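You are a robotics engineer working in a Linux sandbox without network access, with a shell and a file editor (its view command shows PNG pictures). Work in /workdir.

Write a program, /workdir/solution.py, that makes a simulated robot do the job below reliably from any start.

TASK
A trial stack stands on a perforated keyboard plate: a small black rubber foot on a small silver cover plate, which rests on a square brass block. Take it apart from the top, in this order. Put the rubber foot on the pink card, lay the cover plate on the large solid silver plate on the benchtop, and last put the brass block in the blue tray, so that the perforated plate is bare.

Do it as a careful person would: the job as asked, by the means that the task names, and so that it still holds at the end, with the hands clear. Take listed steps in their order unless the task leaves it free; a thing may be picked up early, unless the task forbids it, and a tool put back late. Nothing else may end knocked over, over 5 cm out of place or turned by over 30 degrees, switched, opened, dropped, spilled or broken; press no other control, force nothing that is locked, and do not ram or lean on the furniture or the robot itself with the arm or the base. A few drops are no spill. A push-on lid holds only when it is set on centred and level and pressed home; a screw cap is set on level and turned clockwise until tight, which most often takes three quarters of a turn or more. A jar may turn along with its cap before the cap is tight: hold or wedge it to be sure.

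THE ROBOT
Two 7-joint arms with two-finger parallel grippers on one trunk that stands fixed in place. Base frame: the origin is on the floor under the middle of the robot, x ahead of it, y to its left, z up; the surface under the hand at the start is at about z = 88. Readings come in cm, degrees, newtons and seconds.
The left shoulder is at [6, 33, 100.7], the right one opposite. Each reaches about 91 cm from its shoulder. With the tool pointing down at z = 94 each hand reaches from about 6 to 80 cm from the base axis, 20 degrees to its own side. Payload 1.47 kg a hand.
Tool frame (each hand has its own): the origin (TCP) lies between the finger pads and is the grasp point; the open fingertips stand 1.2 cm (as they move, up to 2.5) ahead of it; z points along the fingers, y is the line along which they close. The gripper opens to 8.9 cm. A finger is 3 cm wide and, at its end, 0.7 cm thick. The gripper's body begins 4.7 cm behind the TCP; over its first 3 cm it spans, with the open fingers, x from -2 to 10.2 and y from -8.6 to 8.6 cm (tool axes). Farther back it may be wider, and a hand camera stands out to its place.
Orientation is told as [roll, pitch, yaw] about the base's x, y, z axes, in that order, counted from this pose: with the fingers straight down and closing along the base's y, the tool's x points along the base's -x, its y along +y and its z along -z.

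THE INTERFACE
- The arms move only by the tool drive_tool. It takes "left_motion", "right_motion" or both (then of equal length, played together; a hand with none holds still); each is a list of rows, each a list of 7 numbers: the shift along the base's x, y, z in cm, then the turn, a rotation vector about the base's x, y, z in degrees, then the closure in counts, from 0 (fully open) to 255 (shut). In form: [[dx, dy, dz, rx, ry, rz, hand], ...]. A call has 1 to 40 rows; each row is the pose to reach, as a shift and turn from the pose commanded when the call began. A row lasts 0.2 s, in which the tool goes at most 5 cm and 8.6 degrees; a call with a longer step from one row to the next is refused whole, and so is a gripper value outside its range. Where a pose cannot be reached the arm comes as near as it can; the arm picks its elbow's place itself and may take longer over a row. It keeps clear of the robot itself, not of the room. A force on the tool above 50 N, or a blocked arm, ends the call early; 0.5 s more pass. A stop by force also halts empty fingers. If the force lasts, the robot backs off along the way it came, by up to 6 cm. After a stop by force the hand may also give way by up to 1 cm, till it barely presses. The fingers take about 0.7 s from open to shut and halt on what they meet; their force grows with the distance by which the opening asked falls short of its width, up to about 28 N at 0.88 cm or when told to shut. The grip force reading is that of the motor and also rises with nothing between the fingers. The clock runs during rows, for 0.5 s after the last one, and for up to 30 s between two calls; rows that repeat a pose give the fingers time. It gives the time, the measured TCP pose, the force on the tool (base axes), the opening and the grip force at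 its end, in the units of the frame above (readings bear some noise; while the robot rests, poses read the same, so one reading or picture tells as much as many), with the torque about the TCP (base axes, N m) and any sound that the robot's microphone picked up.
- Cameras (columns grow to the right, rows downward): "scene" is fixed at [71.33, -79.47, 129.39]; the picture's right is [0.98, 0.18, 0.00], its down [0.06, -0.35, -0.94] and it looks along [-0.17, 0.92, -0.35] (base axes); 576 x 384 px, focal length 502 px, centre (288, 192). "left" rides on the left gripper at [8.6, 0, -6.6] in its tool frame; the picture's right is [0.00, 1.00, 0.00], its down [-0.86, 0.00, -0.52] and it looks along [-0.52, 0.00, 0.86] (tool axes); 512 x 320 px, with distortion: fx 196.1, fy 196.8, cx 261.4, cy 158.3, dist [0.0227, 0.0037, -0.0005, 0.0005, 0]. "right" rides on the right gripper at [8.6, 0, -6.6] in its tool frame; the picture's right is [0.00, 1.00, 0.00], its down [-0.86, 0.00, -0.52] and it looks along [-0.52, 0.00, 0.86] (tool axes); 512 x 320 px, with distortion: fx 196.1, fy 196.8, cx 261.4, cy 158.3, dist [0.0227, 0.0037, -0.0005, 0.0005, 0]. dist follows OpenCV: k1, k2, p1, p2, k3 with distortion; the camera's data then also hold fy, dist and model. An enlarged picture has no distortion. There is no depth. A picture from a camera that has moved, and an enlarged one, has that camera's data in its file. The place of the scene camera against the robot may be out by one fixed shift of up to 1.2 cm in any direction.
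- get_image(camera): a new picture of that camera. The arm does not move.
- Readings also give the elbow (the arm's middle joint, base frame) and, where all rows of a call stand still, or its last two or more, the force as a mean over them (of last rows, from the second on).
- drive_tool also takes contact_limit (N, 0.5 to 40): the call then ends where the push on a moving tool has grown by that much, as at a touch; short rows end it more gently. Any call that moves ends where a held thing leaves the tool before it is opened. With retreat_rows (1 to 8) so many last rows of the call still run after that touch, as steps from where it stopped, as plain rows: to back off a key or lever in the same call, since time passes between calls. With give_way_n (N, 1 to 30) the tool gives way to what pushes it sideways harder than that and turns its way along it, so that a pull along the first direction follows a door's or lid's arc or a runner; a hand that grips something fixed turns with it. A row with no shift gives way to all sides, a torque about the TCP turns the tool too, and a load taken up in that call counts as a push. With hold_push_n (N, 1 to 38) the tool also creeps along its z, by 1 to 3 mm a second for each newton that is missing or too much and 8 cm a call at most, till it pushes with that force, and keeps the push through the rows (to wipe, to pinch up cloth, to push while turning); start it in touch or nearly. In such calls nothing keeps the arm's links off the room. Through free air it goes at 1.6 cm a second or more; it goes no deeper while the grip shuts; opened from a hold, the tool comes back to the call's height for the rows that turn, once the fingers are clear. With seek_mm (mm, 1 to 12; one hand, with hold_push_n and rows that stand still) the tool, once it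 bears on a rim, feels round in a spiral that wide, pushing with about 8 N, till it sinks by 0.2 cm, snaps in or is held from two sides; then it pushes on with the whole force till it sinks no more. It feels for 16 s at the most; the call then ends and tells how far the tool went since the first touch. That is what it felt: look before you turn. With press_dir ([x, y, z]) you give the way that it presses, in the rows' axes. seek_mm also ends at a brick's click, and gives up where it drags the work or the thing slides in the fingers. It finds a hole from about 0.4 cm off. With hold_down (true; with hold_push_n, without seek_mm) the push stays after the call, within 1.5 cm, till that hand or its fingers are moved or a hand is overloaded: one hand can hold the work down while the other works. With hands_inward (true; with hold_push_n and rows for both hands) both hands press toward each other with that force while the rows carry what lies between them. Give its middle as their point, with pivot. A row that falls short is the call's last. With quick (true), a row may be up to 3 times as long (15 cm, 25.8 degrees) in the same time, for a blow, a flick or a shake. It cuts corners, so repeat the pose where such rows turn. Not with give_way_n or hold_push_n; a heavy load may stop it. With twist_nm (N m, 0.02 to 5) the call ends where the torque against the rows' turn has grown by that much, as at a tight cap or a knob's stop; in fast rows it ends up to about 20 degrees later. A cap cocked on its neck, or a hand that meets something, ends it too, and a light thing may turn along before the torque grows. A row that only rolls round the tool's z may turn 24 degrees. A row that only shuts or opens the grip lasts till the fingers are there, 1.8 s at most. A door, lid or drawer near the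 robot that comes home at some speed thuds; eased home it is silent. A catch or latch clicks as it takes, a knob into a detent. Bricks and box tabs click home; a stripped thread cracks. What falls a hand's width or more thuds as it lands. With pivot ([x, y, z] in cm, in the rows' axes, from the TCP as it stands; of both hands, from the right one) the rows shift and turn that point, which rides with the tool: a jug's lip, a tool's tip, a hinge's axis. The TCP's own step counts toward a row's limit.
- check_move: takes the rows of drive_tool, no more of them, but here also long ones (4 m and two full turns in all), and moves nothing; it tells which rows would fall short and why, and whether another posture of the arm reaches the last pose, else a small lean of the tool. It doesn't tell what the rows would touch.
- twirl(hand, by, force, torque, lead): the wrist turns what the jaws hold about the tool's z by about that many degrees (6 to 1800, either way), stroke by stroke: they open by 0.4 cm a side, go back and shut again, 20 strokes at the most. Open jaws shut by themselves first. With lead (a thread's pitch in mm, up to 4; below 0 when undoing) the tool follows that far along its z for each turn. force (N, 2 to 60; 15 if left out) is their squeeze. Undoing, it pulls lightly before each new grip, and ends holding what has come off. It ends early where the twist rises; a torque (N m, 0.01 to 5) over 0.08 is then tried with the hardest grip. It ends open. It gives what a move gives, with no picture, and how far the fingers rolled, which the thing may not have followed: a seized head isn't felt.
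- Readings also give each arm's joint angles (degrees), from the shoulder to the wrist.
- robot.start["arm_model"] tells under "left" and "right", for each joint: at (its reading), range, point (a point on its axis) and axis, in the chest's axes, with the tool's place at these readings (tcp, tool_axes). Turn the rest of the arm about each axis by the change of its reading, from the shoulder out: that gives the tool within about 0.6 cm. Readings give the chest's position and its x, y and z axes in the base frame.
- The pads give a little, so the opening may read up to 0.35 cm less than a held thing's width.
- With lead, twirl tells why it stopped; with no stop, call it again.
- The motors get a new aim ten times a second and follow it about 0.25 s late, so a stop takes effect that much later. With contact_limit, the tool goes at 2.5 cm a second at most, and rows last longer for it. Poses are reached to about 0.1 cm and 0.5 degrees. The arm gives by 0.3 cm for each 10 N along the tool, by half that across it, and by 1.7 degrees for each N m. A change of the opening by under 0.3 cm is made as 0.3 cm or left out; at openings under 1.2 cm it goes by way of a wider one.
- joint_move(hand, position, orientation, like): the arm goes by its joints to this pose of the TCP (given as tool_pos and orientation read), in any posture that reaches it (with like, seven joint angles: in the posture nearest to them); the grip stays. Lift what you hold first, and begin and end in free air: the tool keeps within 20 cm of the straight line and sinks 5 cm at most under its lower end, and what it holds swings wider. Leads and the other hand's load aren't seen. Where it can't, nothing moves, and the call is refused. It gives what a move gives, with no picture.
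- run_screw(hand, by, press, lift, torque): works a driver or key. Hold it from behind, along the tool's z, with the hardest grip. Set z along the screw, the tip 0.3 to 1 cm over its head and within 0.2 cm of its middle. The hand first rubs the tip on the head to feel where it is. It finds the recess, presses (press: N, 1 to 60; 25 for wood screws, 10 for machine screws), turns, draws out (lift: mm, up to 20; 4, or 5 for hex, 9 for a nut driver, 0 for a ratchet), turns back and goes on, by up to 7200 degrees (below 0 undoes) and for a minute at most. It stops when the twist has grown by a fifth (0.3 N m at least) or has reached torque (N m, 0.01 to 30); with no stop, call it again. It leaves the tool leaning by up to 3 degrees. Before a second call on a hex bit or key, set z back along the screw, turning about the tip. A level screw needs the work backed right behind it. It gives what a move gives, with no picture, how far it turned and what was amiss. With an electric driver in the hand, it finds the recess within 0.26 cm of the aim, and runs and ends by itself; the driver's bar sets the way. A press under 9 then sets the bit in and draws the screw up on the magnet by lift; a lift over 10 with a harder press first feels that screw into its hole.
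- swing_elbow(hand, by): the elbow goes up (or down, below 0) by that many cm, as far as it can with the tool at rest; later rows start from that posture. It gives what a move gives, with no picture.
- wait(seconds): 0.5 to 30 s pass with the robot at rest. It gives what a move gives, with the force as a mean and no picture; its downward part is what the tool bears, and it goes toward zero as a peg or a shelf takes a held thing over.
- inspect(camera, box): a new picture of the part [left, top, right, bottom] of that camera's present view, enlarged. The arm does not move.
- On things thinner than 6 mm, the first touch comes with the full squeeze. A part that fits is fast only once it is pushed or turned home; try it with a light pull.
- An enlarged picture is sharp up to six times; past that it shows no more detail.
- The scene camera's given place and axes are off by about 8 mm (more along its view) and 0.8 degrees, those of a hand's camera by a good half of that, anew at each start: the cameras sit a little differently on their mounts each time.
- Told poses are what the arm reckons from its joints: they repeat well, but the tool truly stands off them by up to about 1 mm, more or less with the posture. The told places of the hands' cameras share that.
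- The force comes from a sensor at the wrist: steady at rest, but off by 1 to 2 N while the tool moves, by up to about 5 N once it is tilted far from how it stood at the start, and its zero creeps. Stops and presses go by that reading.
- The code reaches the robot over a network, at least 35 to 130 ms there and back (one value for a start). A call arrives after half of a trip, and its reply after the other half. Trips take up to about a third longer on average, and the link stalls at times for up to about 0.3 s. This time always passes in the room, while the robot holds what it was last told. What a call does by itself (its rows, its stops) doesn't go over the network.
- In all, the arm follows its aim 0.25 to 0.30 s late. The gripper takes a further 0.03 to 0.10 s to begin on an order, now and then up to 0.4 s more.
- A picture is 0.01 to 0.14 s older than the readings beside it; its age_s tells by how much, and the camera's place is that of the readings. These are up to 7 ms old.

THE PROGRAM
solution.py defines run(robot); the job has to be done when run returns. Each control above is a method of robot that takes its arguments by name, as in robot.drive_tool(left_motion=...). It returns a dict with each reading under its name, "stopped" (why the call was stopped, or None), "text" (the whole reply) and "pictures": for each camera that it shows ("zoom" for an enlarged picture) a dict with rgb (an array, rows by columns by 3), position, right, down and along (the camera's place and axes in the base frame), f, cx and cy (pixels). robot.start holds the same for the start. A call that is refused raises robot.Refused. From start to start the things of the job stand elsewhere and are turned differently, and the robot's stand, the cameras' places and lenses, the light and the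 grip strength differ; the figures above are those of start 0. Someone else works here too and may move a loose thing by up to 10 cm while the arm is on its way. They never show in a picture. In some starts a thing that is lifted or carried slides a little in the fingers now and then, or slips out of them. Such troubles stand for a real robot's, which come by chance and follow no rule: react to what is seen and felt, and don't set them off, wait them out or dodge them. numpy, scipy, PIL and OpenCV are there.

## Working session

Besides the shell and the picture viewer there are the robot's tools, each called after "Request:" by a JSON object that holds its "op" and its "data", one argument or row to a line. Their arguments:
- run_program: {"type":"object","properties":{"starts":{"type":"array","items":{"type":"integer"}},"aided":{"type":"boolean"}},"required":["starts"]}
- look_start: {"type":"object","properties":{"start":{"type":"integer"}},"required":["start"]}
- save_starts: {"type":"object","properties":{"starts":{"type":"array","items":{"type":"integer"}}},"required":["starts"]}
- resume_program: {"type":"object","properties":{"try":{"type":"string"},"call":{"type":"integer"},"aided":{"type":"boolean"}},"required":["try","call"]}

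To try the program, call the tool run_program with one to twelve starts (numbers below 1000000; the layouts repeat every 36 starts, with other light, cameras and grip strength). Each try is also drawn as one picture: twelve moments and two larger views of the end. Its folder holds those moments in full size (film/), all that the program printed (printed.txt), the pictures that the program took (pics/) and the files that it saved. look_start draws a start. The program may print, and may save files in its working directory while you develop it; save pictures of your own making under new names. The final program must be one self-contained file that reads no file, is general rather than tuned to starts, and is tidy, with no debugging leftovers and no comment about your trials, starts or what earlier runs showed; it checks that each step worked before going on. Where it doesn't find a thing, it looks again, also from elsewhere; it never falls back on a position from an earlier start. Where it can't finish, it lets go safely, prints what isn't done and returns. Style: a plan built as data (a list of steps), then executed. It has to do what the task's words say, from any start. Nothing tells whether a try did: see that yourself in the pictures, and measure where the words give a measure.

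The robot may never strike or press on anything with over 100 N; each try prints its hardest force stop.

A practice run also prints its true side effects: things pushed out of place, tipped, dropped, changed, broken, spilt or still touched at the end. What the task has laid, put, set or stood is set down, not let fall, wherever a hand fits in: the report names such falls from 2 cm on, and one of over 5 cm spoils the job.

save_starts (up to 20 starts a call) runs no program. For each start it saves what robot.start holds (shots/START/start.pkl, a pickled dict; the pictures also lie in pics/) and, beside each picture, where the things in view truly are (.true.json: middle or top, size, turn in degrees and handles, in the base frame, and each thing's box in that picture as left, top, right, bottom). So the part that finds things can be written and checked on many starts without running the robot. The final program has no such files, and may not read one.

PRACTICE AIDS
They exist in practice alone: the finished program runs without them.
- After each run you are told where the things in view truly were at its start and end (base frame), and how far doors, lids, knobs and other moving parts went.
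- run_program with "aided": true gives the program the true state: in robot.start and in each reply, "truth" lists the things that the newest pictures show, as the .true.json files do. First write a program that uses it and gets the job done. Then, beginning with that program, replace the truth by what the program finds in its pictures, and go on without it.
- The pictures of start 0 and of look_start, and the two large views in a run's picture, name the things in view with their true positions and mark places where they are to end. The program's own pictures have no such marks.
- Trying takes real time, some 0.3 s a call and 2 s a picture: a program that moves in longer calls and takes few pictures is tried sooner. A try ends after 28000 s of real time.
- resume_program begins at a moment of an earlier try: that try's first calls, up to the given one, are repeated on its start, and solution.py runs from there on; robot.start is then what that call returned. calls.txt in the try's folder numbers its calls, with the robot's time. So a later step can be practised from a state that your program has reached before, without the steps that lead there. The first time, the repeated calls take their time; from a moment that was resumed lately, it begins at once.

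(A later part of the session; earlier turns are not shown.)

```bash
cd /workdir && cat build.sh && ./build.sh clean && wc -l solution.py && sed -n 1,420p solution.py
```

```text
#!/bin/sh
cd /workdir; cat parts/[1-6]_*.py > clean.py
if [ "$1" = clean ]; then cp clean.py solution.py; else cat clean.py dev/hooks.py "$@" > solution.py; fi
python3 -m py_compile solution.py
1126 solution.py
"""Take the trial stack apart from the top and put each of its pieces in its place.

The hand cameras are first calibrated on the grain of the bench. Each thing is then found by
fitting its known outline and colour to pictures from several places. Every step of PLAN is
repeated until a fresh look shows the piece at rest where it belongs; a foot that has landed the
wrong way up is turned back over.

Lengths are in cm, angles in degrees, forces in newtons, all in the base frame.
"""
import itertools
from dataclasses import dataclass, replace

import cv2
import numpy as np
from scipy import fft
from scipy.ndimage import gaussian_filter1d, maximum_filter1d
from scipy.optimize import least_squares
from scipy.spatial.transform import Rotation

UP = np.array([0.0, 0.0, 1.0])
HANDS = ("left", "right")


class Trouble(Exception):
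    """The job cannot go on."""


# ---------------------------------------------------------------- the things

class Shape:
    """A flat thing: the outline of its top face, its openings, thickness and colour.

    colour     (red, blue, tolerance): log ratios to green, counted from the bench's own colour
    symmetry   the turn after which it looks the same
    tops       heights over the bench at which its top face is looked for
    certainty  the least quality (0 to 2) of a fit that counts as the thing
    wall       for a container, the thickness of its wall
    """

    RASTER = 20

    def __init__(self, name, outline, thickness, colour, symmetry, tops, certainty, openings=(), wall=0):
        self.name, self.thickness, self.colour = name, thickness, colour
        self.symmetry, self.tops, self.certainty, self.wall = symmetry, tops, certainty, wall
        self.outline = np.array(outline, float)
        self.radius = np.linalg.norm(self.outline, axis=1).max()
        rims = [self.outline] + [np.array(o, float)[::-1] for o in openings]
        points, normals = [], []
        for rim in rims:
            for a, b in zip(rim, np.roll(rim, -1, axis=0)):
                length = np.linalg.norm(b - a)
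                count = max(1, round(length / 0.35))
                points += [[*(a + (b - a) * (i + 0.5) / count), 0] for i in range(count)]
                normals += [[(b - a)[1] / length, (a - b)[0] / length, 0]] * count
        self.points, self.normals = np.array(points), np.array(normals)
        self.middle = int((self.radius + 4) * self.RASTER)
        solid = np.zeros((2 * self.middle + 1,) * 2, np.uint8)
        cv2.fillPoly(solid, [np.int32(np.round(r * self.RASTER + self.middle)) for r in rims], 1)
        inward, outward = (cv2.distanceTransform(m, cv2.DIST_L2, 5) for m in (solid, 1 - solid))
        self.depths = (inward - outward) / self.RASTER

    def depth(self, points):
        """How far points, given in the shape's own axes, lie inside it (negative outside)."""
        index = np.clip(np.round(points[..., :2] * self.RASTER).astype(int) + self.middle, 0, 2 * self.middle)
        return self.depths[index[..., 1], index[..., 0]]


def box(x0, x1, y0, y1):
    return [(x0, y0), (x1, y0), (x1, y1), (x0, y1)]


def disc(radius, step=15):
    return [(radius * np.cos(a), radius * np.sin(a)) for a in np.radians(range(0, 360, step))]


PINK, BLUE, BRASS = (0.02, 0.15, 0.08), (-0.38, 0.42, 0.25), (0.08, -0.52, 0.33)
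SILVER, BLACK = (-0.14, 0.09, 0.085), None

FOOT = Shape("rubber foot", disc(0.98), 0.8, BLACK, symmetry=0, tops=(0.9, 2.6), certainty=1.3)
FOOT_FLANK = 0.58       # the height of its conical side, under the domed top
COVER = Shape(
    "cover plate",
    [(-3.68, -6.77), (2.7, -6.77), (3.4, -6.48), (3.72, -5.8), (3.64, 5.75), (3.35, 6.48), (2.65, 6.77),
     (0.65, 6.77), (0.65, 6.2), (-1.27, 6.2), (-1.27, 6.77), (-3.0, 6.77), (-3.48, 6.55), (-3.68, 6.05)],
    0.3, SILVER, symmetry=360, tops=(0.4, 1.2, 2.0), certainty=1.0,
    openings=[box(-3.22, 2.62, -0.07, 5.77),
              [(-3.18, -5.75), (2.65, -5.75), (2.65, -3.73), (0.75, -3.7), (0.72, -1.85), (-1.26, -1.85),
               (-1.33, -3.73), (-3.18, -3.73)]])
BLOCK = Shape("brass block", box(-2, 2, -2, 2), 1.4, BRASS, symmetry=90, tops=(1.6, 2.6), certainty=1.3)
BLOCK_ON_EDGE = Shape("brass block", box(-2, 2, -0.7, 0.7), 4.0, BRASS, symmetry=180, tops=(4.0, 4.4), certainty=1.35)
CARD = Shape("pink card", box(-3.8, 3.8, -6.35, 6.35), 0.0, PINK, symmetry=180, tops=(0.0,), certainty=1.3)
PLATE = Shape(
    "solid plate",
    [(-11.65, -8.25), (11.7, -8.4), (11.7, -3.25), (10.9, -3.25), (10.9, -1.4), (10.35, -1.4), (10.35, 0.55),
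     (9.45, 0.55), (9.4, 5.2), (7.5, 5.2), (7.5, 7.6), (7.0, 8.2), (-9.6, 8.3), (-11.55, 6.4)],
    0.3, SILVER, symmetry=360, tops=(0.3,), certainty=1.15)
TRAY = Shape("blue tray", box(-6.5, 6.5, -5.5, 5.5), 2.0, BLUE, symmetry=180, tops=(2.0,), certainty=1.25, wall=0.5)


@dataclass
class Pose:
    """A place and the axes there. For a thing, the place is the middle of its top face."""
    place: np.ndarray
    axes: np.ndarray

    def to_world(self, points):
        return points @ self.axes.T + self.place

    def to_own(self, points):
        return (points - self.place) @ self.axes

    def raised(self, height):
        return Pose(self.place + height * UP, self.axes)


def turn(vector):
    return Rotation.from_rotvec(vector, degrees=True).as_matrix()


# ---------------------------------------------------------------- the plan

@dataclass(frozen=True)
class Grip:
    """A way to hold a thing, in the thing's own axes."""
    spots: tuple            # points of the top face that may come between the pads, best first
    headings: tuple         # directions that the flat of the fingers may take
    width: float            # of the thing between the pads
    gaps: tuple             # the range of finger gaps that shows a good hold
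    openings: tuple         # to come down with, best first
    level: float            # at which the pads bear, under the top face
    depth: float            # of the fingertips under the top face
    closed: float = 0.0     # the opening asked for while holding
    penalty: float = 0.0    # for a grip that is only a second choice


@dataclass(frozen=True)
class Step:
    thing: Shape
    goal: Shape
    grips: tuple
    headroom: float         # the least height over the bench at which the load is carried
    watched: bool = False   # for a long thing, whose end would catch if it swung between the pads
    tumbles: bool = False   # for a small thing, which may land the wrong way up if it slips


FOOT_BY_SIDES = Grip(spots=((0, 0),), headings=tuple(range(0, 360, 15)),
                     width=1.95, gaps=(1.72, 2.4), openings=(3.0, 2.5), level=0.65, depth=0.9, closed=1.6)
COVER_BY_EDGES = Grip(spots=((0, -0.8),), headings=(90, 270),
                      width=7.36, gaps=(6.8, 7.9), openings=(8.88,), level=0.15, depth=1.15)
COVER_BY_END_BAR = Grip(spots=((0.3, -6.26),), headings=(0, 180),
                        width=1.0, gaps=(0.6, 1.5), openings=(2.2,), level=0.15, depth=0.75, penalty=25)
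BLOCK_BY_SIDES = Grip(spots=((0, 0), (1.2, 0), (-1.2, 0), (0, 1.2), (0, -1.2)), headings=(0, 90, 180, 270),
                      width=4.0, gaps=(3.5, 4.7), openings=(5.8, 4.8), level=0.85, depth=1.55)

TIPPING_GRIPS = {       # for turning the block back after a fall, by how it lies
    BLOCK: replace(BLOCK_BY_SIDES, depth=1.3),
    BLOCK_ON_EDGE: replace(BLOCK_BY_SIDES, headings=(90, 270), depth=2.2),
}

PLAN = [
    Step(FOOT, CARD, (FOOT_BY_SIDES,), headroom=0.9, tumbles=True),
    Step(COVER, PLATE, (COVER_BY_EDGES, COVER_BY_END_BAR), headroom=2.8, watched=True),
    Step(BLOCK, TRAY, (BLOCK_BY_SIDES,), headroom=3.5),
]


# ---------------------------------------------------------------- seeing

def log_colours(rgb):
    """Per pixel: the log ratios of red and of blue to green, and the log brightness."""
    red, green, blue = np.moveaxis(np.log(cv2.GaussianBlur(np.float32(rgb), (0, 0), 0.7) + 6), -1, 0)
    return np.dstack([red - green, blue - green, (red + green + blue) / 3])


def tint(colours, blur):
    """How far the hue of colours, counted from the bench's own, is from that of the bare wood."""
    return np.linalg.norm(cv2.blur(colours, (blur, blur))[..., :2], axis=-1)


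def camera_pose(picture, mount):
    """The told pose of a hand camera, corrected by the shift and turn of its mount."""
    axes = np.column_stack([picture["right"], picture["down"], picture["along"]])
    return Pose(picture["position"] + axes @ mount[:3], axes @ turn(mount[3:6]))


def pixel_rays(picture, pixels):
    lens = np.array([[picture["f"], 0, picture["cx"]], [0, picture["fy"], picture["cy"]], [0, 0, 1]])
    flat = cv2.undistortPoints(np.float64(pixels).reshape(-1, 1, 2), lens, np.float64(picture["dist"]))
    return np.column_stack([flat.reshape(-1, 2), np.ones(len(flat))])


def calibrate(shots, bench):
    """Match the wood's grain between the (hand, picture) shots.

    Gives each hand camera's mount error, the wood's colour in each, and the height of the bench.
    """
    middles = [(hand, np.median(log_colours(picture["rgb"])[:200], axis=(0, 1))) for hand, picture in shots]
    wood = {hand: np.median([colour for taker, colour in middles if taker == hand], axis=0) for hand in HANDS}
    sift = cv2.SIFT_create(1500, contrastThreshold=0.01, enable_precise_upscale=True)
    features = []
    for hand, picture in shots:
        woody = np.uint8(tint(log_colours(picture["rgb"]) - wood[hand], 7) < 0.08)
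        keys, codes = sift.detectAndCompute(cv2.cvtColor(picture["rgb"], cv2.COLOR_RGB2GRAY), woody)
        if len(keys) > 1:
            features.append(((hand, picture), pixel_rays(picture, [k.pt for k in keys]), codes))

    def mounts(x):
        return dict(zip(HANDS, (x[:6], x[6:12])))

    def on_bench(shot, rays, x):
        camera = camera_pose(shot[1], mounts(x)[shot[0]])
        rays = rays @ camera.axes.T
        return (camera.place + rays * (x[12] - camera.place[2]) / rays[:, 2:])[:, :2]

    def mismatch(x):
        return np.concatenate([(on_bench(one, a, x) - on_bench(two, b, x)).ravel() for one, a, two, b in pairs])

    guess, pairs = np.r_[np.zeros(12), bench], []
    for (one, rays1, codes1), (two, rays2, codes2) in itertools.combinations(features, 2):
        matches = [m for m, rival in cv2.BFMatcher().knnMatch(codes1, codes2, k=2) if m.distance < 0.8 * rival.distance]
        a, b = rays1[[m.queryIdx for m in matches]], rays2[[m.trainIdx for m in matches]]
        near = np.linalg.norm(on_bench(one, a, guess) - on_bench(two, b, guess), axis=1) < 4
        pairs.append((one, a[near], two, b[near]))
    if sum(len(pair[1]) for pair in pairs) < 80:
        raise Trouble("the hand cameras show too little of the bench to be calibrated")
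    for scale in (0.5, 0.06):
        guess = least_squares(mismatch, guess, loss="cauchy", f_scale=scale).x
    return mounts(guess), wood, guess[12]


class View:
    """A calibrated picture. The solids in hidden (sets of corner points) block part of it."""

    def __init__(self, picture, mount, wood, hidden):
        self.picture = picture
        self.camera = camera_pose(picture, mount)
        self.colours = np.float32(log_colours(picture["rgb"]) - wood)
        self.clear = np.zeros(self.colours.shape[:2], np.float32)
        self.clear[3:-32, 3:-3] = 1
        for corners in hidden:
            cv2.fillConvexPoly(self.clear, cv2.convexHull(np.int32(self.pixels(corners))), 0)
        self.clear = cv2.erode(self.clear, np.ones((7, 7)))

    def pixels(self, points):
        lens, local = self.picture, self.camera.to_own(points)
        flat = np.clip(local[..., :2] / np.maximum(local[..., 2:], 0.5), -3, 3)
        square = (flat ** 2).sum(-1, keepdims=True)
        flat = flat * (1 + lens["dist"][0] * square + lens["dist"][1] * square ** 2)
        return np.float32(flat * [lens["f"], lens["fy"]] + [lens["cx"], lens["cy"]])

    def sample(self, points):
        """The colours at a two-dimensional array of points, and which of them can be seen."""
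        pixels = self.pixels(points)
        return (cv2.remap(self.colours, pixels, None, cv2.INTER_CUBIC, borderMode=cv2.BORDER_REPLICATE),
                cv2.remap(self.clear, pixels, None, cv2.INTER_NEAREST))

    def sharpness(self, points):
        """A weight that favours near and square-on views."""
        ray = self.camera.place - points
        return ray[..., 2] / np.linalg.norm(ray, axis=-1) ** 3


def likeness(shape, colours):
    """How much each colour is the shape's own, from 0 to 1."""
    if shape.colour is BLACK:
        off = np.maximum((colours[..., 2] + 1.3) / 0.75, np.linalg.norm(colours[..., :2] - SILVER[:2], axis=-1) / 0.3)
    else:
        off = np.linalg.norm(colours[..., :2] - shape.colour[:2], axis=-1) / shape.colour[2]
    return np.float32(np.clip(2 - 1.5 * off, 0, 1))


CONTRAST = np.float32([2, 2, 1])


def evidence(views, shape, grid, pitch):
    """Maps over a level grid: the shape's colour (-1 to 1), edge direction (doubled angle), edge strength."""
    maps, weights = np.zeros(grid.shape[:2] + (4,), np.float32), np.full(grid.shape[:2], 1e-9, np.float32)
    for view in views:
        colours, seen = view.sample(grid)
        gx, gy = (cv2.Sobel(colours, -1, *d, scale=1 / (8 * pitch)) * CONTRAST for d in ((1, 0), (0, 1)))
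        xx, yy, xy = (cv2.GaussianBlur(m.sum(-1), (0, 0), 1) for m in (gx * gx, gy * gy, gx * gy))
        energy = xx + yy + 0.03
        weight = np.float32(seen * view.sharpness(grid))
        layers = [2 * likeness(shape, colours) - 1, (xx - yy) / energy, 2 * xy / energy, (xx + yy) / energy]
        maps += np.dstack(layers) * weight[..., None]
        weights += weight
    return cv2.GaussianBlur(maps / weights[..., None], (0, 0), 1)[::2, ::2]


def template(shape, yaw, pitch):
    """Weights that, laid over the evidence maps, score the shape at that yaw from 0 to about 1."""
    half = int((shape.radius + 1.5) / pitch)
    line = np.arange(-half, half + 1) * pitch
    depth = shape.depth(np.dstack(np.meshgrid(line, line)) @ turn(yaw * UP)[:2, :2])
    gy, gx = np.gradient(depth)
    doubled = 2 * np.arctan2(gy, gx)
    rim, inside, around = (m / m.sum() for m in (np.exp(-(depth / pitch) ** 2), depth > 0.2, np.abs(depth + 0.9) < 0.5))
    plain = (depth > 0.5) / (depth > 0.5).sum()
    if shape is COVER:
        layers = [0.15 * inside, rim * np.cos(doubled), rim * np.sin(doubled), -0.3 * plain]
    else:
        layers = [0.3 * (inside - around), 0.4 * rim * np.cos(doubled), 0.4 * rim * np.sin(doubled), 0 * plain]
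    return np.float32(np.dstack(layers))


def candidates(views, shape, bench, centre, reach, tops=None):
    """The three likeliest level poses of a shape within reach of a centre, as (score, pose), best first."""
    tops = tops or shape.tops
    pitch = 0.2 if shape in (FOOT, COVER) else 0.35
    half = int((reach + shape.radius + 2) / pitch)
    line = np.arange(-2 * half, 2 * half + 1) * pitch / 2
    x, y = np.meshgrid(centre[0] + line, centre[1] + line)
    size = (fft.next_fast_len(2 * half + 1, True),) * 2
    grids = [np.dstack([x, y, np.full_like(x, bench + top)]) for top in tops]
    spectra = np.array([fft.rfft2(evidence(views, shape, grid, pitch / 2), size, (0, 1)) for grid in grids])
    x, y = x[::2, ::2], y[::2, ::2]
    best, yaws = np.full((len(tops), *x.shape), -1.0), np.zeros((len(tops), *x.shape))
    for yaw in np.arange(0, max(shape.symmetry, 1), np.degrees(2 * pitch / shape.radius)):
        weights = template(shape, yaw, pitch)
        scores = fft.irfft2((spectra * fft.rfft2(weights, size, (0, 1)).conj()).sum(-1), size)
        scores = np.roll(scores, len(weights) // 2, (1, 2))[:, :len(x), :len(x)]
        yaws[scores > best] = yaw
        best = np.maximum(best, scores)
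    best[:, np.hypot(x - centre[0], y - centre[1]) > reach] = -1
    found = []
    for _ in range(3):
        level, row, column = index = np.unravel_index(best.argmax(), best.shape)
        place = np.array([x[row, column], y[row, column], bench + tops[level]])
        found.append((best[index], Pose(place, turn(yaws[index] * UP))))
        best[:, np.hypot(x - place[0], y - place[1]) < 1.5] = -1
    return found


def silhouette(view, shape, pose, span):
    """Look across the predicted silhouette for the true one.

    Gives, for the outline points in sight: the points (own axes), the camera's place, the
    normal of the plane through the camera and the edge found, and whether that edge is distinct.
    """
    own, normals = shape.points.copy(), shape.normals @ pose.axes.T
    facing = ((view.camera.place - pose.to_world(own)) * normals).sum(1) > 0
    if shape.colour is not SILVER:
        own[facing, 2] = -shape.thickness
    points, tangents = pose.to_world(own), np.cross(pose.axes[:, 2], normals)
    steps = np.arange(-span - 0.12, span + 0.13, 0.03)
    lines = points[:, None] + steps[:, None] * normals[:, None]
    samples = [view.sample(lines + along * tangents[:, None]) for along in (-0.1, 0, 0.1)]
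    colours, seen = np.mean([s[0] for s in samples], axis=0), samples[1][1].min(1) > 0
    slope = gaussian_filter1d(colours, 1.0, axis=1, order=1) / 0.03
    if shape.colour is BLACK:
        strength = slope[..., 2]
    elif shape.colour is SILVER:
        strength = np.linalg.norm(slope * CONTRAST, axis=-1)
    else:
        strength = -2 * slope[..., :2] @ shape.colour[:2] / np.linalg.norm(shape.colour[:2])
    pick = (np.sqrt(np.maximum(strength, 0)) * np.exp(-0.5 * (steps / (1.5 * span)) ** 2))[:, 4:-4].argmax(1) + 4
    planes = np.cross(points + steps[pick, None] * normals - view.camera.place, tangents)
    planes /= np.linalg.norm(planes, axis=1, keepdims=True)
    distinct = strength[np.arange(len(pick)), pick] > (0.5 if shape.colour in (BLACK, BRASS) else 0.2)
    return own[seen], np.tile(view.camera.place, (seen.sum(), 1)), planes[seen], distinct[seen]


def refine(views, shape, start, tops):
    """Fit a pose to the silhouettes. Gives the pose and the share of the outline that it explains.

    The unknowns are a shift, a turn, and a margin by which blur and shade swell the silhouette.
    """
    free, fixed = 0.01, 1e6
    height, yaw = free if len(tops) > 1 else fixed, free if shape.symmetry else fixed
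    tilt = 0.5 if shape is COVER else fixed
    stiffness = np.array([free, free, height, tilt, tilt, yaw, 1])
    x, pose = np.zeros(7), start
    for span in (0.7, 0.7, 0.45, 0.3, 0.3):
        edges = [silhouette(view, shape, pose, span) for view in views]
        own, eyes, planes, distinct = map(np.concatenate, zip(*edges))
        for _ in range(4):
            points = pose.to_world(own)
            misses = ((points - eyes) * planes).sum(1) + x[6]
            slopes = np.column_stack([planes, np.cross(points - pose.place, planes), np.ones(len(own))])
            weighted = slopes.T * (distinct / (1 + (4 * misses / span) ** 2))
            x -= np.linalg.solve(weighted @ slopes + np.diag(stiffness), weighted @ misses + stiffness * x)
            pose = Pose(start.place + x[:3], turn(np.degrees(x[3:6])) @ start.axes)
    hits = distinct & (np.abs(misses) < 0.12)
    return pose, hits.sum() / max(len(hits), 0.4 * len(shape.points))


def find(views, shape, bench, centre, reach, tops=None):
    """The best pose of a shape within reach of a centre, or None where nothing fits well enough."""
    best, least = None, shape.certainty
    for score, start in candidates(views, shape, bench, centre, reach, tops):
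        pose, explained = refine(views, shape, start, tops or shape.tops)
        if score + explained > least and -0.7 < pose.place[2] - bench - shape.thickness < 3:
            best, least = pose, score + explained
    return best


def bare_spots(views, poses, centre, room, pitch=0.2):
    """The points of the bench around a centre that have nothing but wood within room, nearest first."""
    line = np.arange(-20, 20, pitch)
    grid = centre + np.dstack(np.meshgrid(line, line, [0]))
    bare, shown = surface_heights(grid, poses, centre[2]) < centre[2] + 0.1, False
    for view in views:
        colours, seen = view.sample(grid)
        bare &= (tint(colours, 3) < 0.11) | (seen == 0)
        shown |= seen > 0
    spots = grid[cv2.distanceTransform(np.uint8(bare & shown), cv2.DIST_L2, 5) * pitch > room]
    return spots[np.linalg.norm(spots - centre, axis=1).argsort()]


def shows_tarnish(views, block):
    """Only the block's top face has a dark patch round the hole: most ways outward cross its edge."""
    spokes = np.array([(*point, 0) for point in disc(1)])[:, None] * np.arange(0.45, 1.7, 0.1)[:, None]
    levels = np.array([view.sample(block.to_world(spokes))[0][..., 2] for view in views])
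    return np.median((levels[..., 2:] - levels[..., :-2]).max(2), axis=1).max() > 0.08


def foot_taper(zoom, mount, top):
    """By how much the foot's radius grows from its lower to its upper rim, in an enlarged slanting view.

    The foot is a cone, widest at its base: the result is negative where it stands the right way up.
```

```bash
cd /workdir && sed -n 420,790p solution.py
```

```text
    The foot is a cone, widest at its base: the result is negative where it stands the right way up.
    None where the picture shows no such cone.
    """
    camera, centre = camera_pose(zoom, mount), np.array([zoom["cx"], zoom["cy"]])
    x, y, distance = camera.to_own(top - FOOT.thickness / 2 * UP)
    spokes = np.array(disc(1, 4))[:, None] * np.arange(0.4, 1.7, 0.01)[:, None]
    spokes = np.float32(centre + zoom["f"] / distance * (spokes + [x, y]))
    red = cv2.GaussianBlur(np.float32(zoom["rgb"][..., 0]), (0, 0), 1.5)
    levels = np.log(cv2.remap(red, spokes, None, cv2.INTER_LINEAR, borderMode=cv2.BORDER_REPLICATE) + 30)
    edge = spokes[np.arange(len(spokes)), gaussian_filter1d(levels, 1.5, axis=1, order=1).argmax(1)]
    rays = np.column_stack([(edge - centre) / zoom["f"], np.ones(len(edge))]) @ camera.axes.T
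    shares = np.linspace(0, 1, 21)[:, None]
    heights = top[2] - FOOT.thickness + shares * FOOT_FLANK
    points = camera.place[:2] + rays[:, :2] * ((heights - camera.place[2]) / rays[:, 2])[..., None]
    fit = least_squares(lambda x: (np.linalg.norm(points - x[:2], axis=-1) - x[2] - shares * x[3]).min(0),
                        [*top[:2], FOOT.radius, 0], loss="cauchy", f_scale=0.02)
    return fit.x[3] if (np.abs(fit.fun) < 0.04).mean() > 0.8 else None


# ---------------------------------------------------------------- the arms

FULL_OPENING = 8.88
CAMERA_IN_TOOL = np.array([8.6, 0.0, -6.6])
CAMERA_SLANT = 31
ELBOW_HEIGHT = 9        # the least, over the shoulder
FINGERS_DOWN = np.diag([1.0, -1.0, -1.0])
TOLD_ZERO = np.diag([-1.0, 1.0, -1.0])


def tool_axes(heading, lean, roll=0.0):
    """Fingers down with the camera toward heading; they lean toward the camera's side and roll across it."""
    return Rotation.from_euler("ZYX", [heading, -lean, roll], degrees=True).as_matrix() @ FINGERS_DOWN


def tool_angles(axes):
    return Rotation.from_matrix(axes @ FINGERS_DOWN).as_euler("ZYX", degrees=True) * [1, -1, 1]


def between(start, end, pace, swing=5.5):
    """Tool poses after start and up to end, at most pace and swing apart. The wrist never turns by the back."""
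    first, last = tool_angles(start.axes), tool_angles(end.axes)
    count = 1 + int(max(np.linalg.norm(end.place - start.place) / pace, np.linalg.norm(last - first) / swing))
    places, angles = np.linspace(start.place, end.place, count + 1)[1:], np.linspace(first, last, count + 1)[1:]
    return [Pose(place, tool_axes(*angle)) for place, angle in zip(places, angles)]


def fingertip_lead(gap):
    """How far the fingertips stand ahead of the TCP: they swing on a linkage."""
    return np.sqrt(5.5 ** 2 - (gap / 2 - 0.89) ** 2) - 2.95


def finger_corners(gap, side):
    """The corners of one finger with its linkage, in tool axes."""
    tip = fingertip_lead(gap) + 0.1
    return np.array([[x, side * (gap / 2 + out), z] for x in (-1.7, 1.7)
                     for out, z in ((-0.1, tip), (1.0, tip), (1.8, -2.0), (2.6, -4.7), (-0.4, -4.7))])


class Arm:
    def __init__(self, robot, hand):
        self.robot, self.hand, self.reading = robot, hand, robot.start
        self.side = 1 if hand == "left" else -1
        self.model = robot.start["arm_model"][hand]
        self.chest = np.array(robot.start["chest position"], float)
        self.shoulder = self.chest + [6, 33 * self.side, 0]
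        self.opening = FULL_OPENING

    @property
    def pose(self):
        told = Rotation.from_euler("xyz", self.reading[self.hand + "_orientation"], degrees=True)
        return Pose(np.array(self.reading[self.hand + "_tool_pos"], float), told.as_matrix() @ TOLD_ZERO)

    @property
    def gap(self):
        return self.reading[self.hand + "_finger_gap"]

    @property
    def squeeze(self):
        return self.reading[self.hand + "_gripper_force"]

    @property
    def wrist_bend(self):
        return self.reading[self.hand + "_joint angles"][5]

    @property
    def fingers(self):
        return [self.pose.to_world(finger_corners(self.gap, side)) for side in (-1, 1)]

    def bearing(self, place):
        away = place - self.shoulder
        return np.degrees(np.arctan2(away[..., 1], away[..., 0]))

    def reaches(self, pose):
        """Whether the wrist stays within the arm's span, off the trunk and inside its roll range."""
        along = pose.axes[:, 2]
        wrist = pose.place - 24.7 * along - self.shoulder
        ahead = wrist @ along
        span = np.hypot(ahead, np.linalg.norm(wrist - ahead[..., None] * along, axis=-1) - 7.6)
        twist = np.degrees(np.arctan2(pose.axes[1, 0], pose.axes[0, 0])) - self.bearing(pose.place)
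        return (span < 63.6) & (wrist[..., 0] > 11) & (np.abs(twist) < 140)

    def forward(self, joints):
        """The tool's pose at these joint angles."""
        shift, axes = np.zeros(3), np.eye(3)
        for at, point, axis, angle in zip(self.model["at"], self.model["point"], self.model["axis"], joints):
            swing = turn(np.array(axis) / np.linalg.norm(axis) * (angle - at))
            shift, axes = axes @ (point - swing @ point) + shift, axes @ swing
        return Pose(axes @ self.model["tcp"] + shift + self.chest, axes @ np.array(self.model["tool_axes"]).T)

    def unfold(self):
        """Change to the posture with the elbow up and the camera on the far side of the hand."""
        goal = Pose(np.array([36.0, 46 * self.side, 116]), tool_axes(15 * self.side, 10))

        def mismatch(joints):
            pose = self.forward(joints)
            off = Rotation.from_matrix(pose.axes @ goal.axes.T).as_rotvec()
            return np.r_[pose.place - goal.place, 30 * off, 0.01 * joints[2]]

        self.reading = self.robot.joint_move(
            hand=self.hand, position=goal.place.tolist(),
            orientation=Rotation.from_matrix(goal.axes @ TOLD_ZERO).as_euler("xyz", degrees=True).tolist(),
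            like=least_squares(mismatch, [0, 10, 0, 100, 0, 60, 0]).x.tolist())
        if np.linalg.norm(self.pose.place - goal.place) > 3:
            raise Trouble(f"the {self.hand} arm did not reach its working posture")

    def drive(self, rows, **options):
        closure = round(255 * (1 - self.opening / FULL_OPENING))
        rows = [[*map(float, row), closure] for row in rows]
        self.reading = self.robot.drive_tool(**{self.hand + "_motion": rows + rows[-1:]}, **options)
        return not self.reading["stopped"]

    def raise_elbow(self):
        """The arm picks its elbow's place itself; a low one would bring the forearm down on the bench."""
        if self.reading[self.hand + "_elbow"][2] < self.shoulder[2] + ELBOW_HEIGHT:
            self.reading = self.robot.swing_elbow(hand=self.hand, by=20)

    def follow(self, path, leg=30, **options):
        """Go through a list of poses, so many at a time. False where the move was stopped on the way."""
        for first in range(0, len(path), leg):
            start = self.pose
            rows = [np.r_[p.place - start.place, Rotation.from_matrix(p.axes @ start.axes.T).as_rotvec(degrees=True)]
                    for p in path[first:first + leg]]
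            if not self.drive(rows, **options):
                return False
            self.raise_elbow()
        return True

    def move(self, goal, pace=4.5, **options):
        return self.follow(between(self.pose, goal, pace), **options)

    def lower(self, goal):
        """Go gently to a pose, or only until the hand or its load touches something."""
        return self.move(goal, pace=0.22, contact_limit=2)

    def rise(self, height):
        return self.move(self.pose.raised(height), pace=1.0)

    def set_opening(self, opening):
        self.opening = opening
        self.drive([np.zeros(6)])

    def park(self):
        self.opening = FULL_OPENING
        self.move(Pose(np.array([34.0, 50 * self.side, 114]), tool_axes(25 * self.side, 10)))

    def picture(self):
        return self.robot.get_image(camera=self.hand)["pictures"][self.hand]

    def close_up(self, pixel):
        box = np.int32(np.r_[pixel - [42, 26], pixel + [43, 27]]).tolist()
        return self.robot.inspect(camera=self.hand, box=box)["pictures"]["zoom"]

    def viewpoint(self, target, distance, heading, lean, aside=0.0, above=0.0):
        """The tool pose that shows a target so many degrees above the middle of the picture."""
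        axes = tool_axes(heading, lean)
        ray = tool_axes(heading, lean - CAMERA_SLANT + above)[:, 2]
        return Pose(target - distance * ray + aside * axes[:, 1] - axes @ CAMERA_IN_TOOL, axes)

    def stereo_poses(self, target, distance):
        """Two poses side by side that show a target from as nearly above as the arm can."""
        for lean in (33, 40, 26, 47, 19, 54, 12, 61, 5):
            poses = [self.viewpoint(target, distance, 0.6 * self.bearing(target), lean, aside * distance, above=8)
                     for aside in (-0.27, 0.27)]
            if all(self.reaches(pose) for pose in poses):
                return sorted(poses, key=lambda pose: np.linalg.norm(pose.place - self.pose.place))
        return []


# ---------------------------------------------------------------- choosing grasps

HOVER = 4.0         # over a thing, before the hand comes down on it
FLOOR = 0.3         # the thickness of a container's floor
CLEARANCE = 0.9     # under a carried load
LEANS, ROLLS = range(0, 43, 3), range(-9, 10, 3)    # of the tool, for a grasp


@dataclass
class Grasp:
    arm: Arm
    grip: Grip
    opening: float
    hold: Pose          # of the closed tool, in the thing's own axes

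    def tool_at(self, thing):
        return Pose(thing.to_world(self.hold.place), thing.axes @ self.hold.axes)

    def thing_at(self, tool):
        axes = tool.axes @ self.hold.axes.T
        return Pose(tool.place - axes @ self.hold.place, axes)

    def note(self, thing):
        """Record how the thing, at this pose, really sits in the hand."""
        self.hold = Pose(thing.to_own(self.arm.pose.place), thing.axes.T @ self.arm.pose.axes)


def surface_heights(points, poses, bench):
    """The height of the known things, or of the bench, under each point."""
    heights = np.full(points.shape[:-1], bench)
    for shape, pose in poses.items():
        own = pose.to_own(points * [1, 1, 0] + pose.place[2] * UP) * [1, 1, 0]
        depth, top = shape.depth(own), pose.to_world(own)[..., 2]
        if shape.wall:
            top = np.where(depth > shape.wall + 0.2, bench + FLOOR, top)
        heights = np.maximum(heights, np.where(depth > -0.2, top, bench))
    return heights


def resting_height(step, goal):
    """Of the thing's top face once it lies on or in its goal."""
    return goal.place[2] - (step.goal.thickness - FLOOR if step.goal.wall else 0) + step.thing.thickness


def skimming(path, shape, grasp, others, bench, lowest):
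    """A tool path with the load kept just clear of what lies below, so that a slip is a short fall."""
    width = grasp.grip.width
    tips = [(x, y, fingertip_lead(width)) for x in (-1.5, 0, 1.5) for y in (-width / 2 - 0.7, width / 2 + 0.7)]
    load = np.vstack([tips, grasp.hold.to_own(shape.points - shape.thickness * UP)])
    points = np.array([tool.to_world(load) for tool in path])
    floors = np.maximum(surface_heights(points, others, bench) + CLEARANCE, lowest)
    heights = maximum_filter1d((floors - points[..., 2]).max(1) + [tool.place[2] for tool in path], 3)
    return [tool.raised(height - tool.place[2]) for tool, height in zip(path, heights)]


def is_placed(step, thing, goal):
    inside = step.goal.depth(goal.to_own(thing.to_world(step.thing.points))).min() > step.goal.wall - 0.35
    level = thing.axes[2, 2] > np.cos(np.radians(6))
    return inside and level and abs(thing.place[2] - resting_height(step, goal)) < 0.8


def holding_pose(grip, spot, heading, lean, roll, headroom):
    """The closed tool in the thing's axes, with the patch where the pads bear centred on spot."""
    axes, slant = tool_axes(heading, lean, roll), np.radians(max(lean, 0.1))
    sunk = max(min(grip.depth, headroom) - grip.level, 0.25)
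    patch = min(sunk / np.tan(slant), 3 / np.cos(slant) - sunk * np.tan(slant)) - sunk * np.tan(slant)
    corner = np.r_[spot, 0] - max(patch / 2, 0.3) * tool_axes(heading, 0)[:, 0]
    hold = Pose(corner - axes @ [-1.5, 0, fingertip_lead(grip.width)], axes)
    return hold.raised(-grip.depth - abs(axes[2, 1]) * grip.width / 2)


def finger_room(grasp, thing, thickness, others, bench):
    """How much higher than planned the fingers must stay, and how unevenly the two are supported."""
    grip = grasp.grip
    tip, half = fingertip_lead(grip.width), grasp.opening / 2
    section = [(grip.width / 2 + 0.1, tip), (half, tip), (half + 0.7, tip), (half + 1.1, tip - 1.5)]
    fingers = np.array([[(x, side * y, z) for x in np.linspace(-1.5, 1.5, 7) for y, z in section] for side in (-1, 1)])
    points = grasp.tool_at(thing).to_world(fingers)
    heights = surface_heights(points, others, bench)
    supports = np.maximum(heights, thing.place[2] - thickness - 0.5).mean(1)
    return max(0.0, (heights - points[..., 2]).max()), abs(supports[0] - supports[1])


def release_options(step, thing, goal):
    """Level poses of the thing wholly on or in its goal, as (axes, places, costs) for each turn."""
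    line = np.arange(-9, 9.1, 0.75) if step.goal is PLATE else np.zeros(1)
    offsets = np.array([(x, y, 0) for x in line for y in line])
    places = goal.to_world(offsets) * [1, 1, 0] + resting_height(step, goal) * UP
    yaw = np.degrees(np.arctan2(thing.axes[1, 0], thing.axes[0, 0]))
    options = []
    for swing in range(-120, 121, 10):
        axes = turn((yaw + swing) * UP)
        margins = step.goal.depth(goal.to_own(places[:, None] + step.thing.points @ axes.T)).min(1)
        costs = 0.02 * abs(swing) + 0.5 * np.linalg.norm(offsets, axis=1) + 4 * np.maximum(0, 1.8 - margins)
        options.append((axes, places[margins > 0.5], costs[margins > 0.5]))
    return options


def choose_release(grasp, carried, options):
    """The cost and the thing's pose of the best release that the arm can carry it to, or None."""
    arm, choices = grasp.arm, []
    for axes, places, costs in options:
        tools = grasp.tool_at(Pose(places, axes))
        usable = arm.reaches(tools) & arm.reaches(tools.raised(HOVER))
        if usable.any():
            best = np.where(usable, costs, np.inf).argmin()
            choices.append((costs[best], Pose(places[best], axes)))
    for cost, release in sorted(choices, key=lambda choice: choice[0]):
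        over = release.raised(carried.place[2] - release.place[2])
        if all(arm.reaches(pose) for pose in between(grasp.tool_at(carried), grasp.tool_at(over), 8, 25)):
            return cost, release
    return None


def choose_grasp(step, arms, busy, poses, bench, failed):
    """The cheapest grasp that clears the things around and can be carried to the goal, or None."""
    shape, thing = step.thing, poses[step.thing]
    others = {other: pose for other, pose in poses.items() if other is not shape}
    carried = thing.raised(step.headroom)
    options, rated = release_options(step, thing, poses[step.goal]), []
    for grip in step.grips:
        for spot, heading, lean, roll in itertools.product(grip.spots, grip.headings, LEANS, ROLLS):
            hold = holding_pose(grip, spot, heading, lean, roll, thing.place[2] - bench)
            effort = grip.penalty + 0.2 * lean + 0.3 * max(0, lean - 18) + abs(roll) * (0.3 + 0.15 * grip.width)
            effort += 3 * np.linalg.norm(np.subtract(spot, grip.spots[0]))
            for arm, opening in itertools.product(arms, grip.openings):
                crossing = max(0, -arm.side * poses[step.goal].place[1] - 5) + max(0, -arm.side * thing.place[1] - 5)
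                cost = effort + 4 * (opening != grip.openings[0]) + 0.15 * crossing + 0.5 * (arm is not busy)
                rated.append((cost, Grasp(arm, grip, opening, hold)))
    best, least = None, np.inf
    for cost, grasp in sorted(rated, key=lambda item: item[0]):
        if cost >= least:
            break
        tool = grasp.tool_at(thing)
        if not (grasp.arm.reaches(tool) and grasp.arm.reaches(tool.raised(HOVER))):
            continue
        lift, uneven = finger_room(grasp, thing, shape.thickness, others, bench)
        cost += 15 * lift + 8 * uneven + 0.01 * abs(tool_angles(tool.axes)[0] - grasp.arm.bearing(tool.place))
        cost += 8 * sum(abs(axis @ tool.axes[:, 1]) > 0.9 for axis in failed)
        release = choose_release(grasp, carried, options) if cost < least else None
        if release and cost + release[0] < least:
            best, least = grasp, cost + release[0]
    return best


# ---------------------------------------------------------------- doing the job

WORK_MIDDLE, WORK_REACH = np.array([58.0, -5.0]), 48        # the part of the bench that the arms can serve
SURVEY_SPOTS = [(72, 12), (42, 12), (42, -24), (72, -18)]   # views of these cover it
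ATTEMPTS = 14
ROLL = 1.7                              # the way over which the foot rolls from its rim onto its base
ROLL_HEADINGS = (70, 70, -20, 70, 25)   # off the arm's bearing, one for each attempt at righting the foot
TIPPING_LEANS = (-15, 65)               # of the fingers, before and after a quarter turn of the block


class Job:
    def __init__(self, robot):
        self.arms = [Arm(robot, hand) for hand in HANDS]
        self.busy = None
        self.bench = 88.0
        self.mounts, self.wood = {}, {}
        self.poses = {}         # things as last measured
        self.last_seen = {}     # where to look first

    def use(self, arm):
        """Only one arm is over the bench at a time, and not with its wrist bent backward, which cramps it."""
        if self.busy not in (None, arm):
            self.busy.park()
        self.busy = arm
        if arm.wrist_bend < 0:
            arm.park()
            arm.unfold()

    def arms_for(self, place):
        """Both arms, the one in use first unless the place is far over on the other side."""
        return sorted(self.arms, key=lambda arm: -arm.side * place[1] - 40 * (arm is self.busy))

    def view(self, arm, load=()):
        return View(arm.picture(), self.mounts[arm.hand], self.wood[arm.hand], arm.fingers + list(load))

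    def prepare(self):
        """Calibrate the hand cameras, and get a first idea of the bench from the same pictures."""
        shots = []
```

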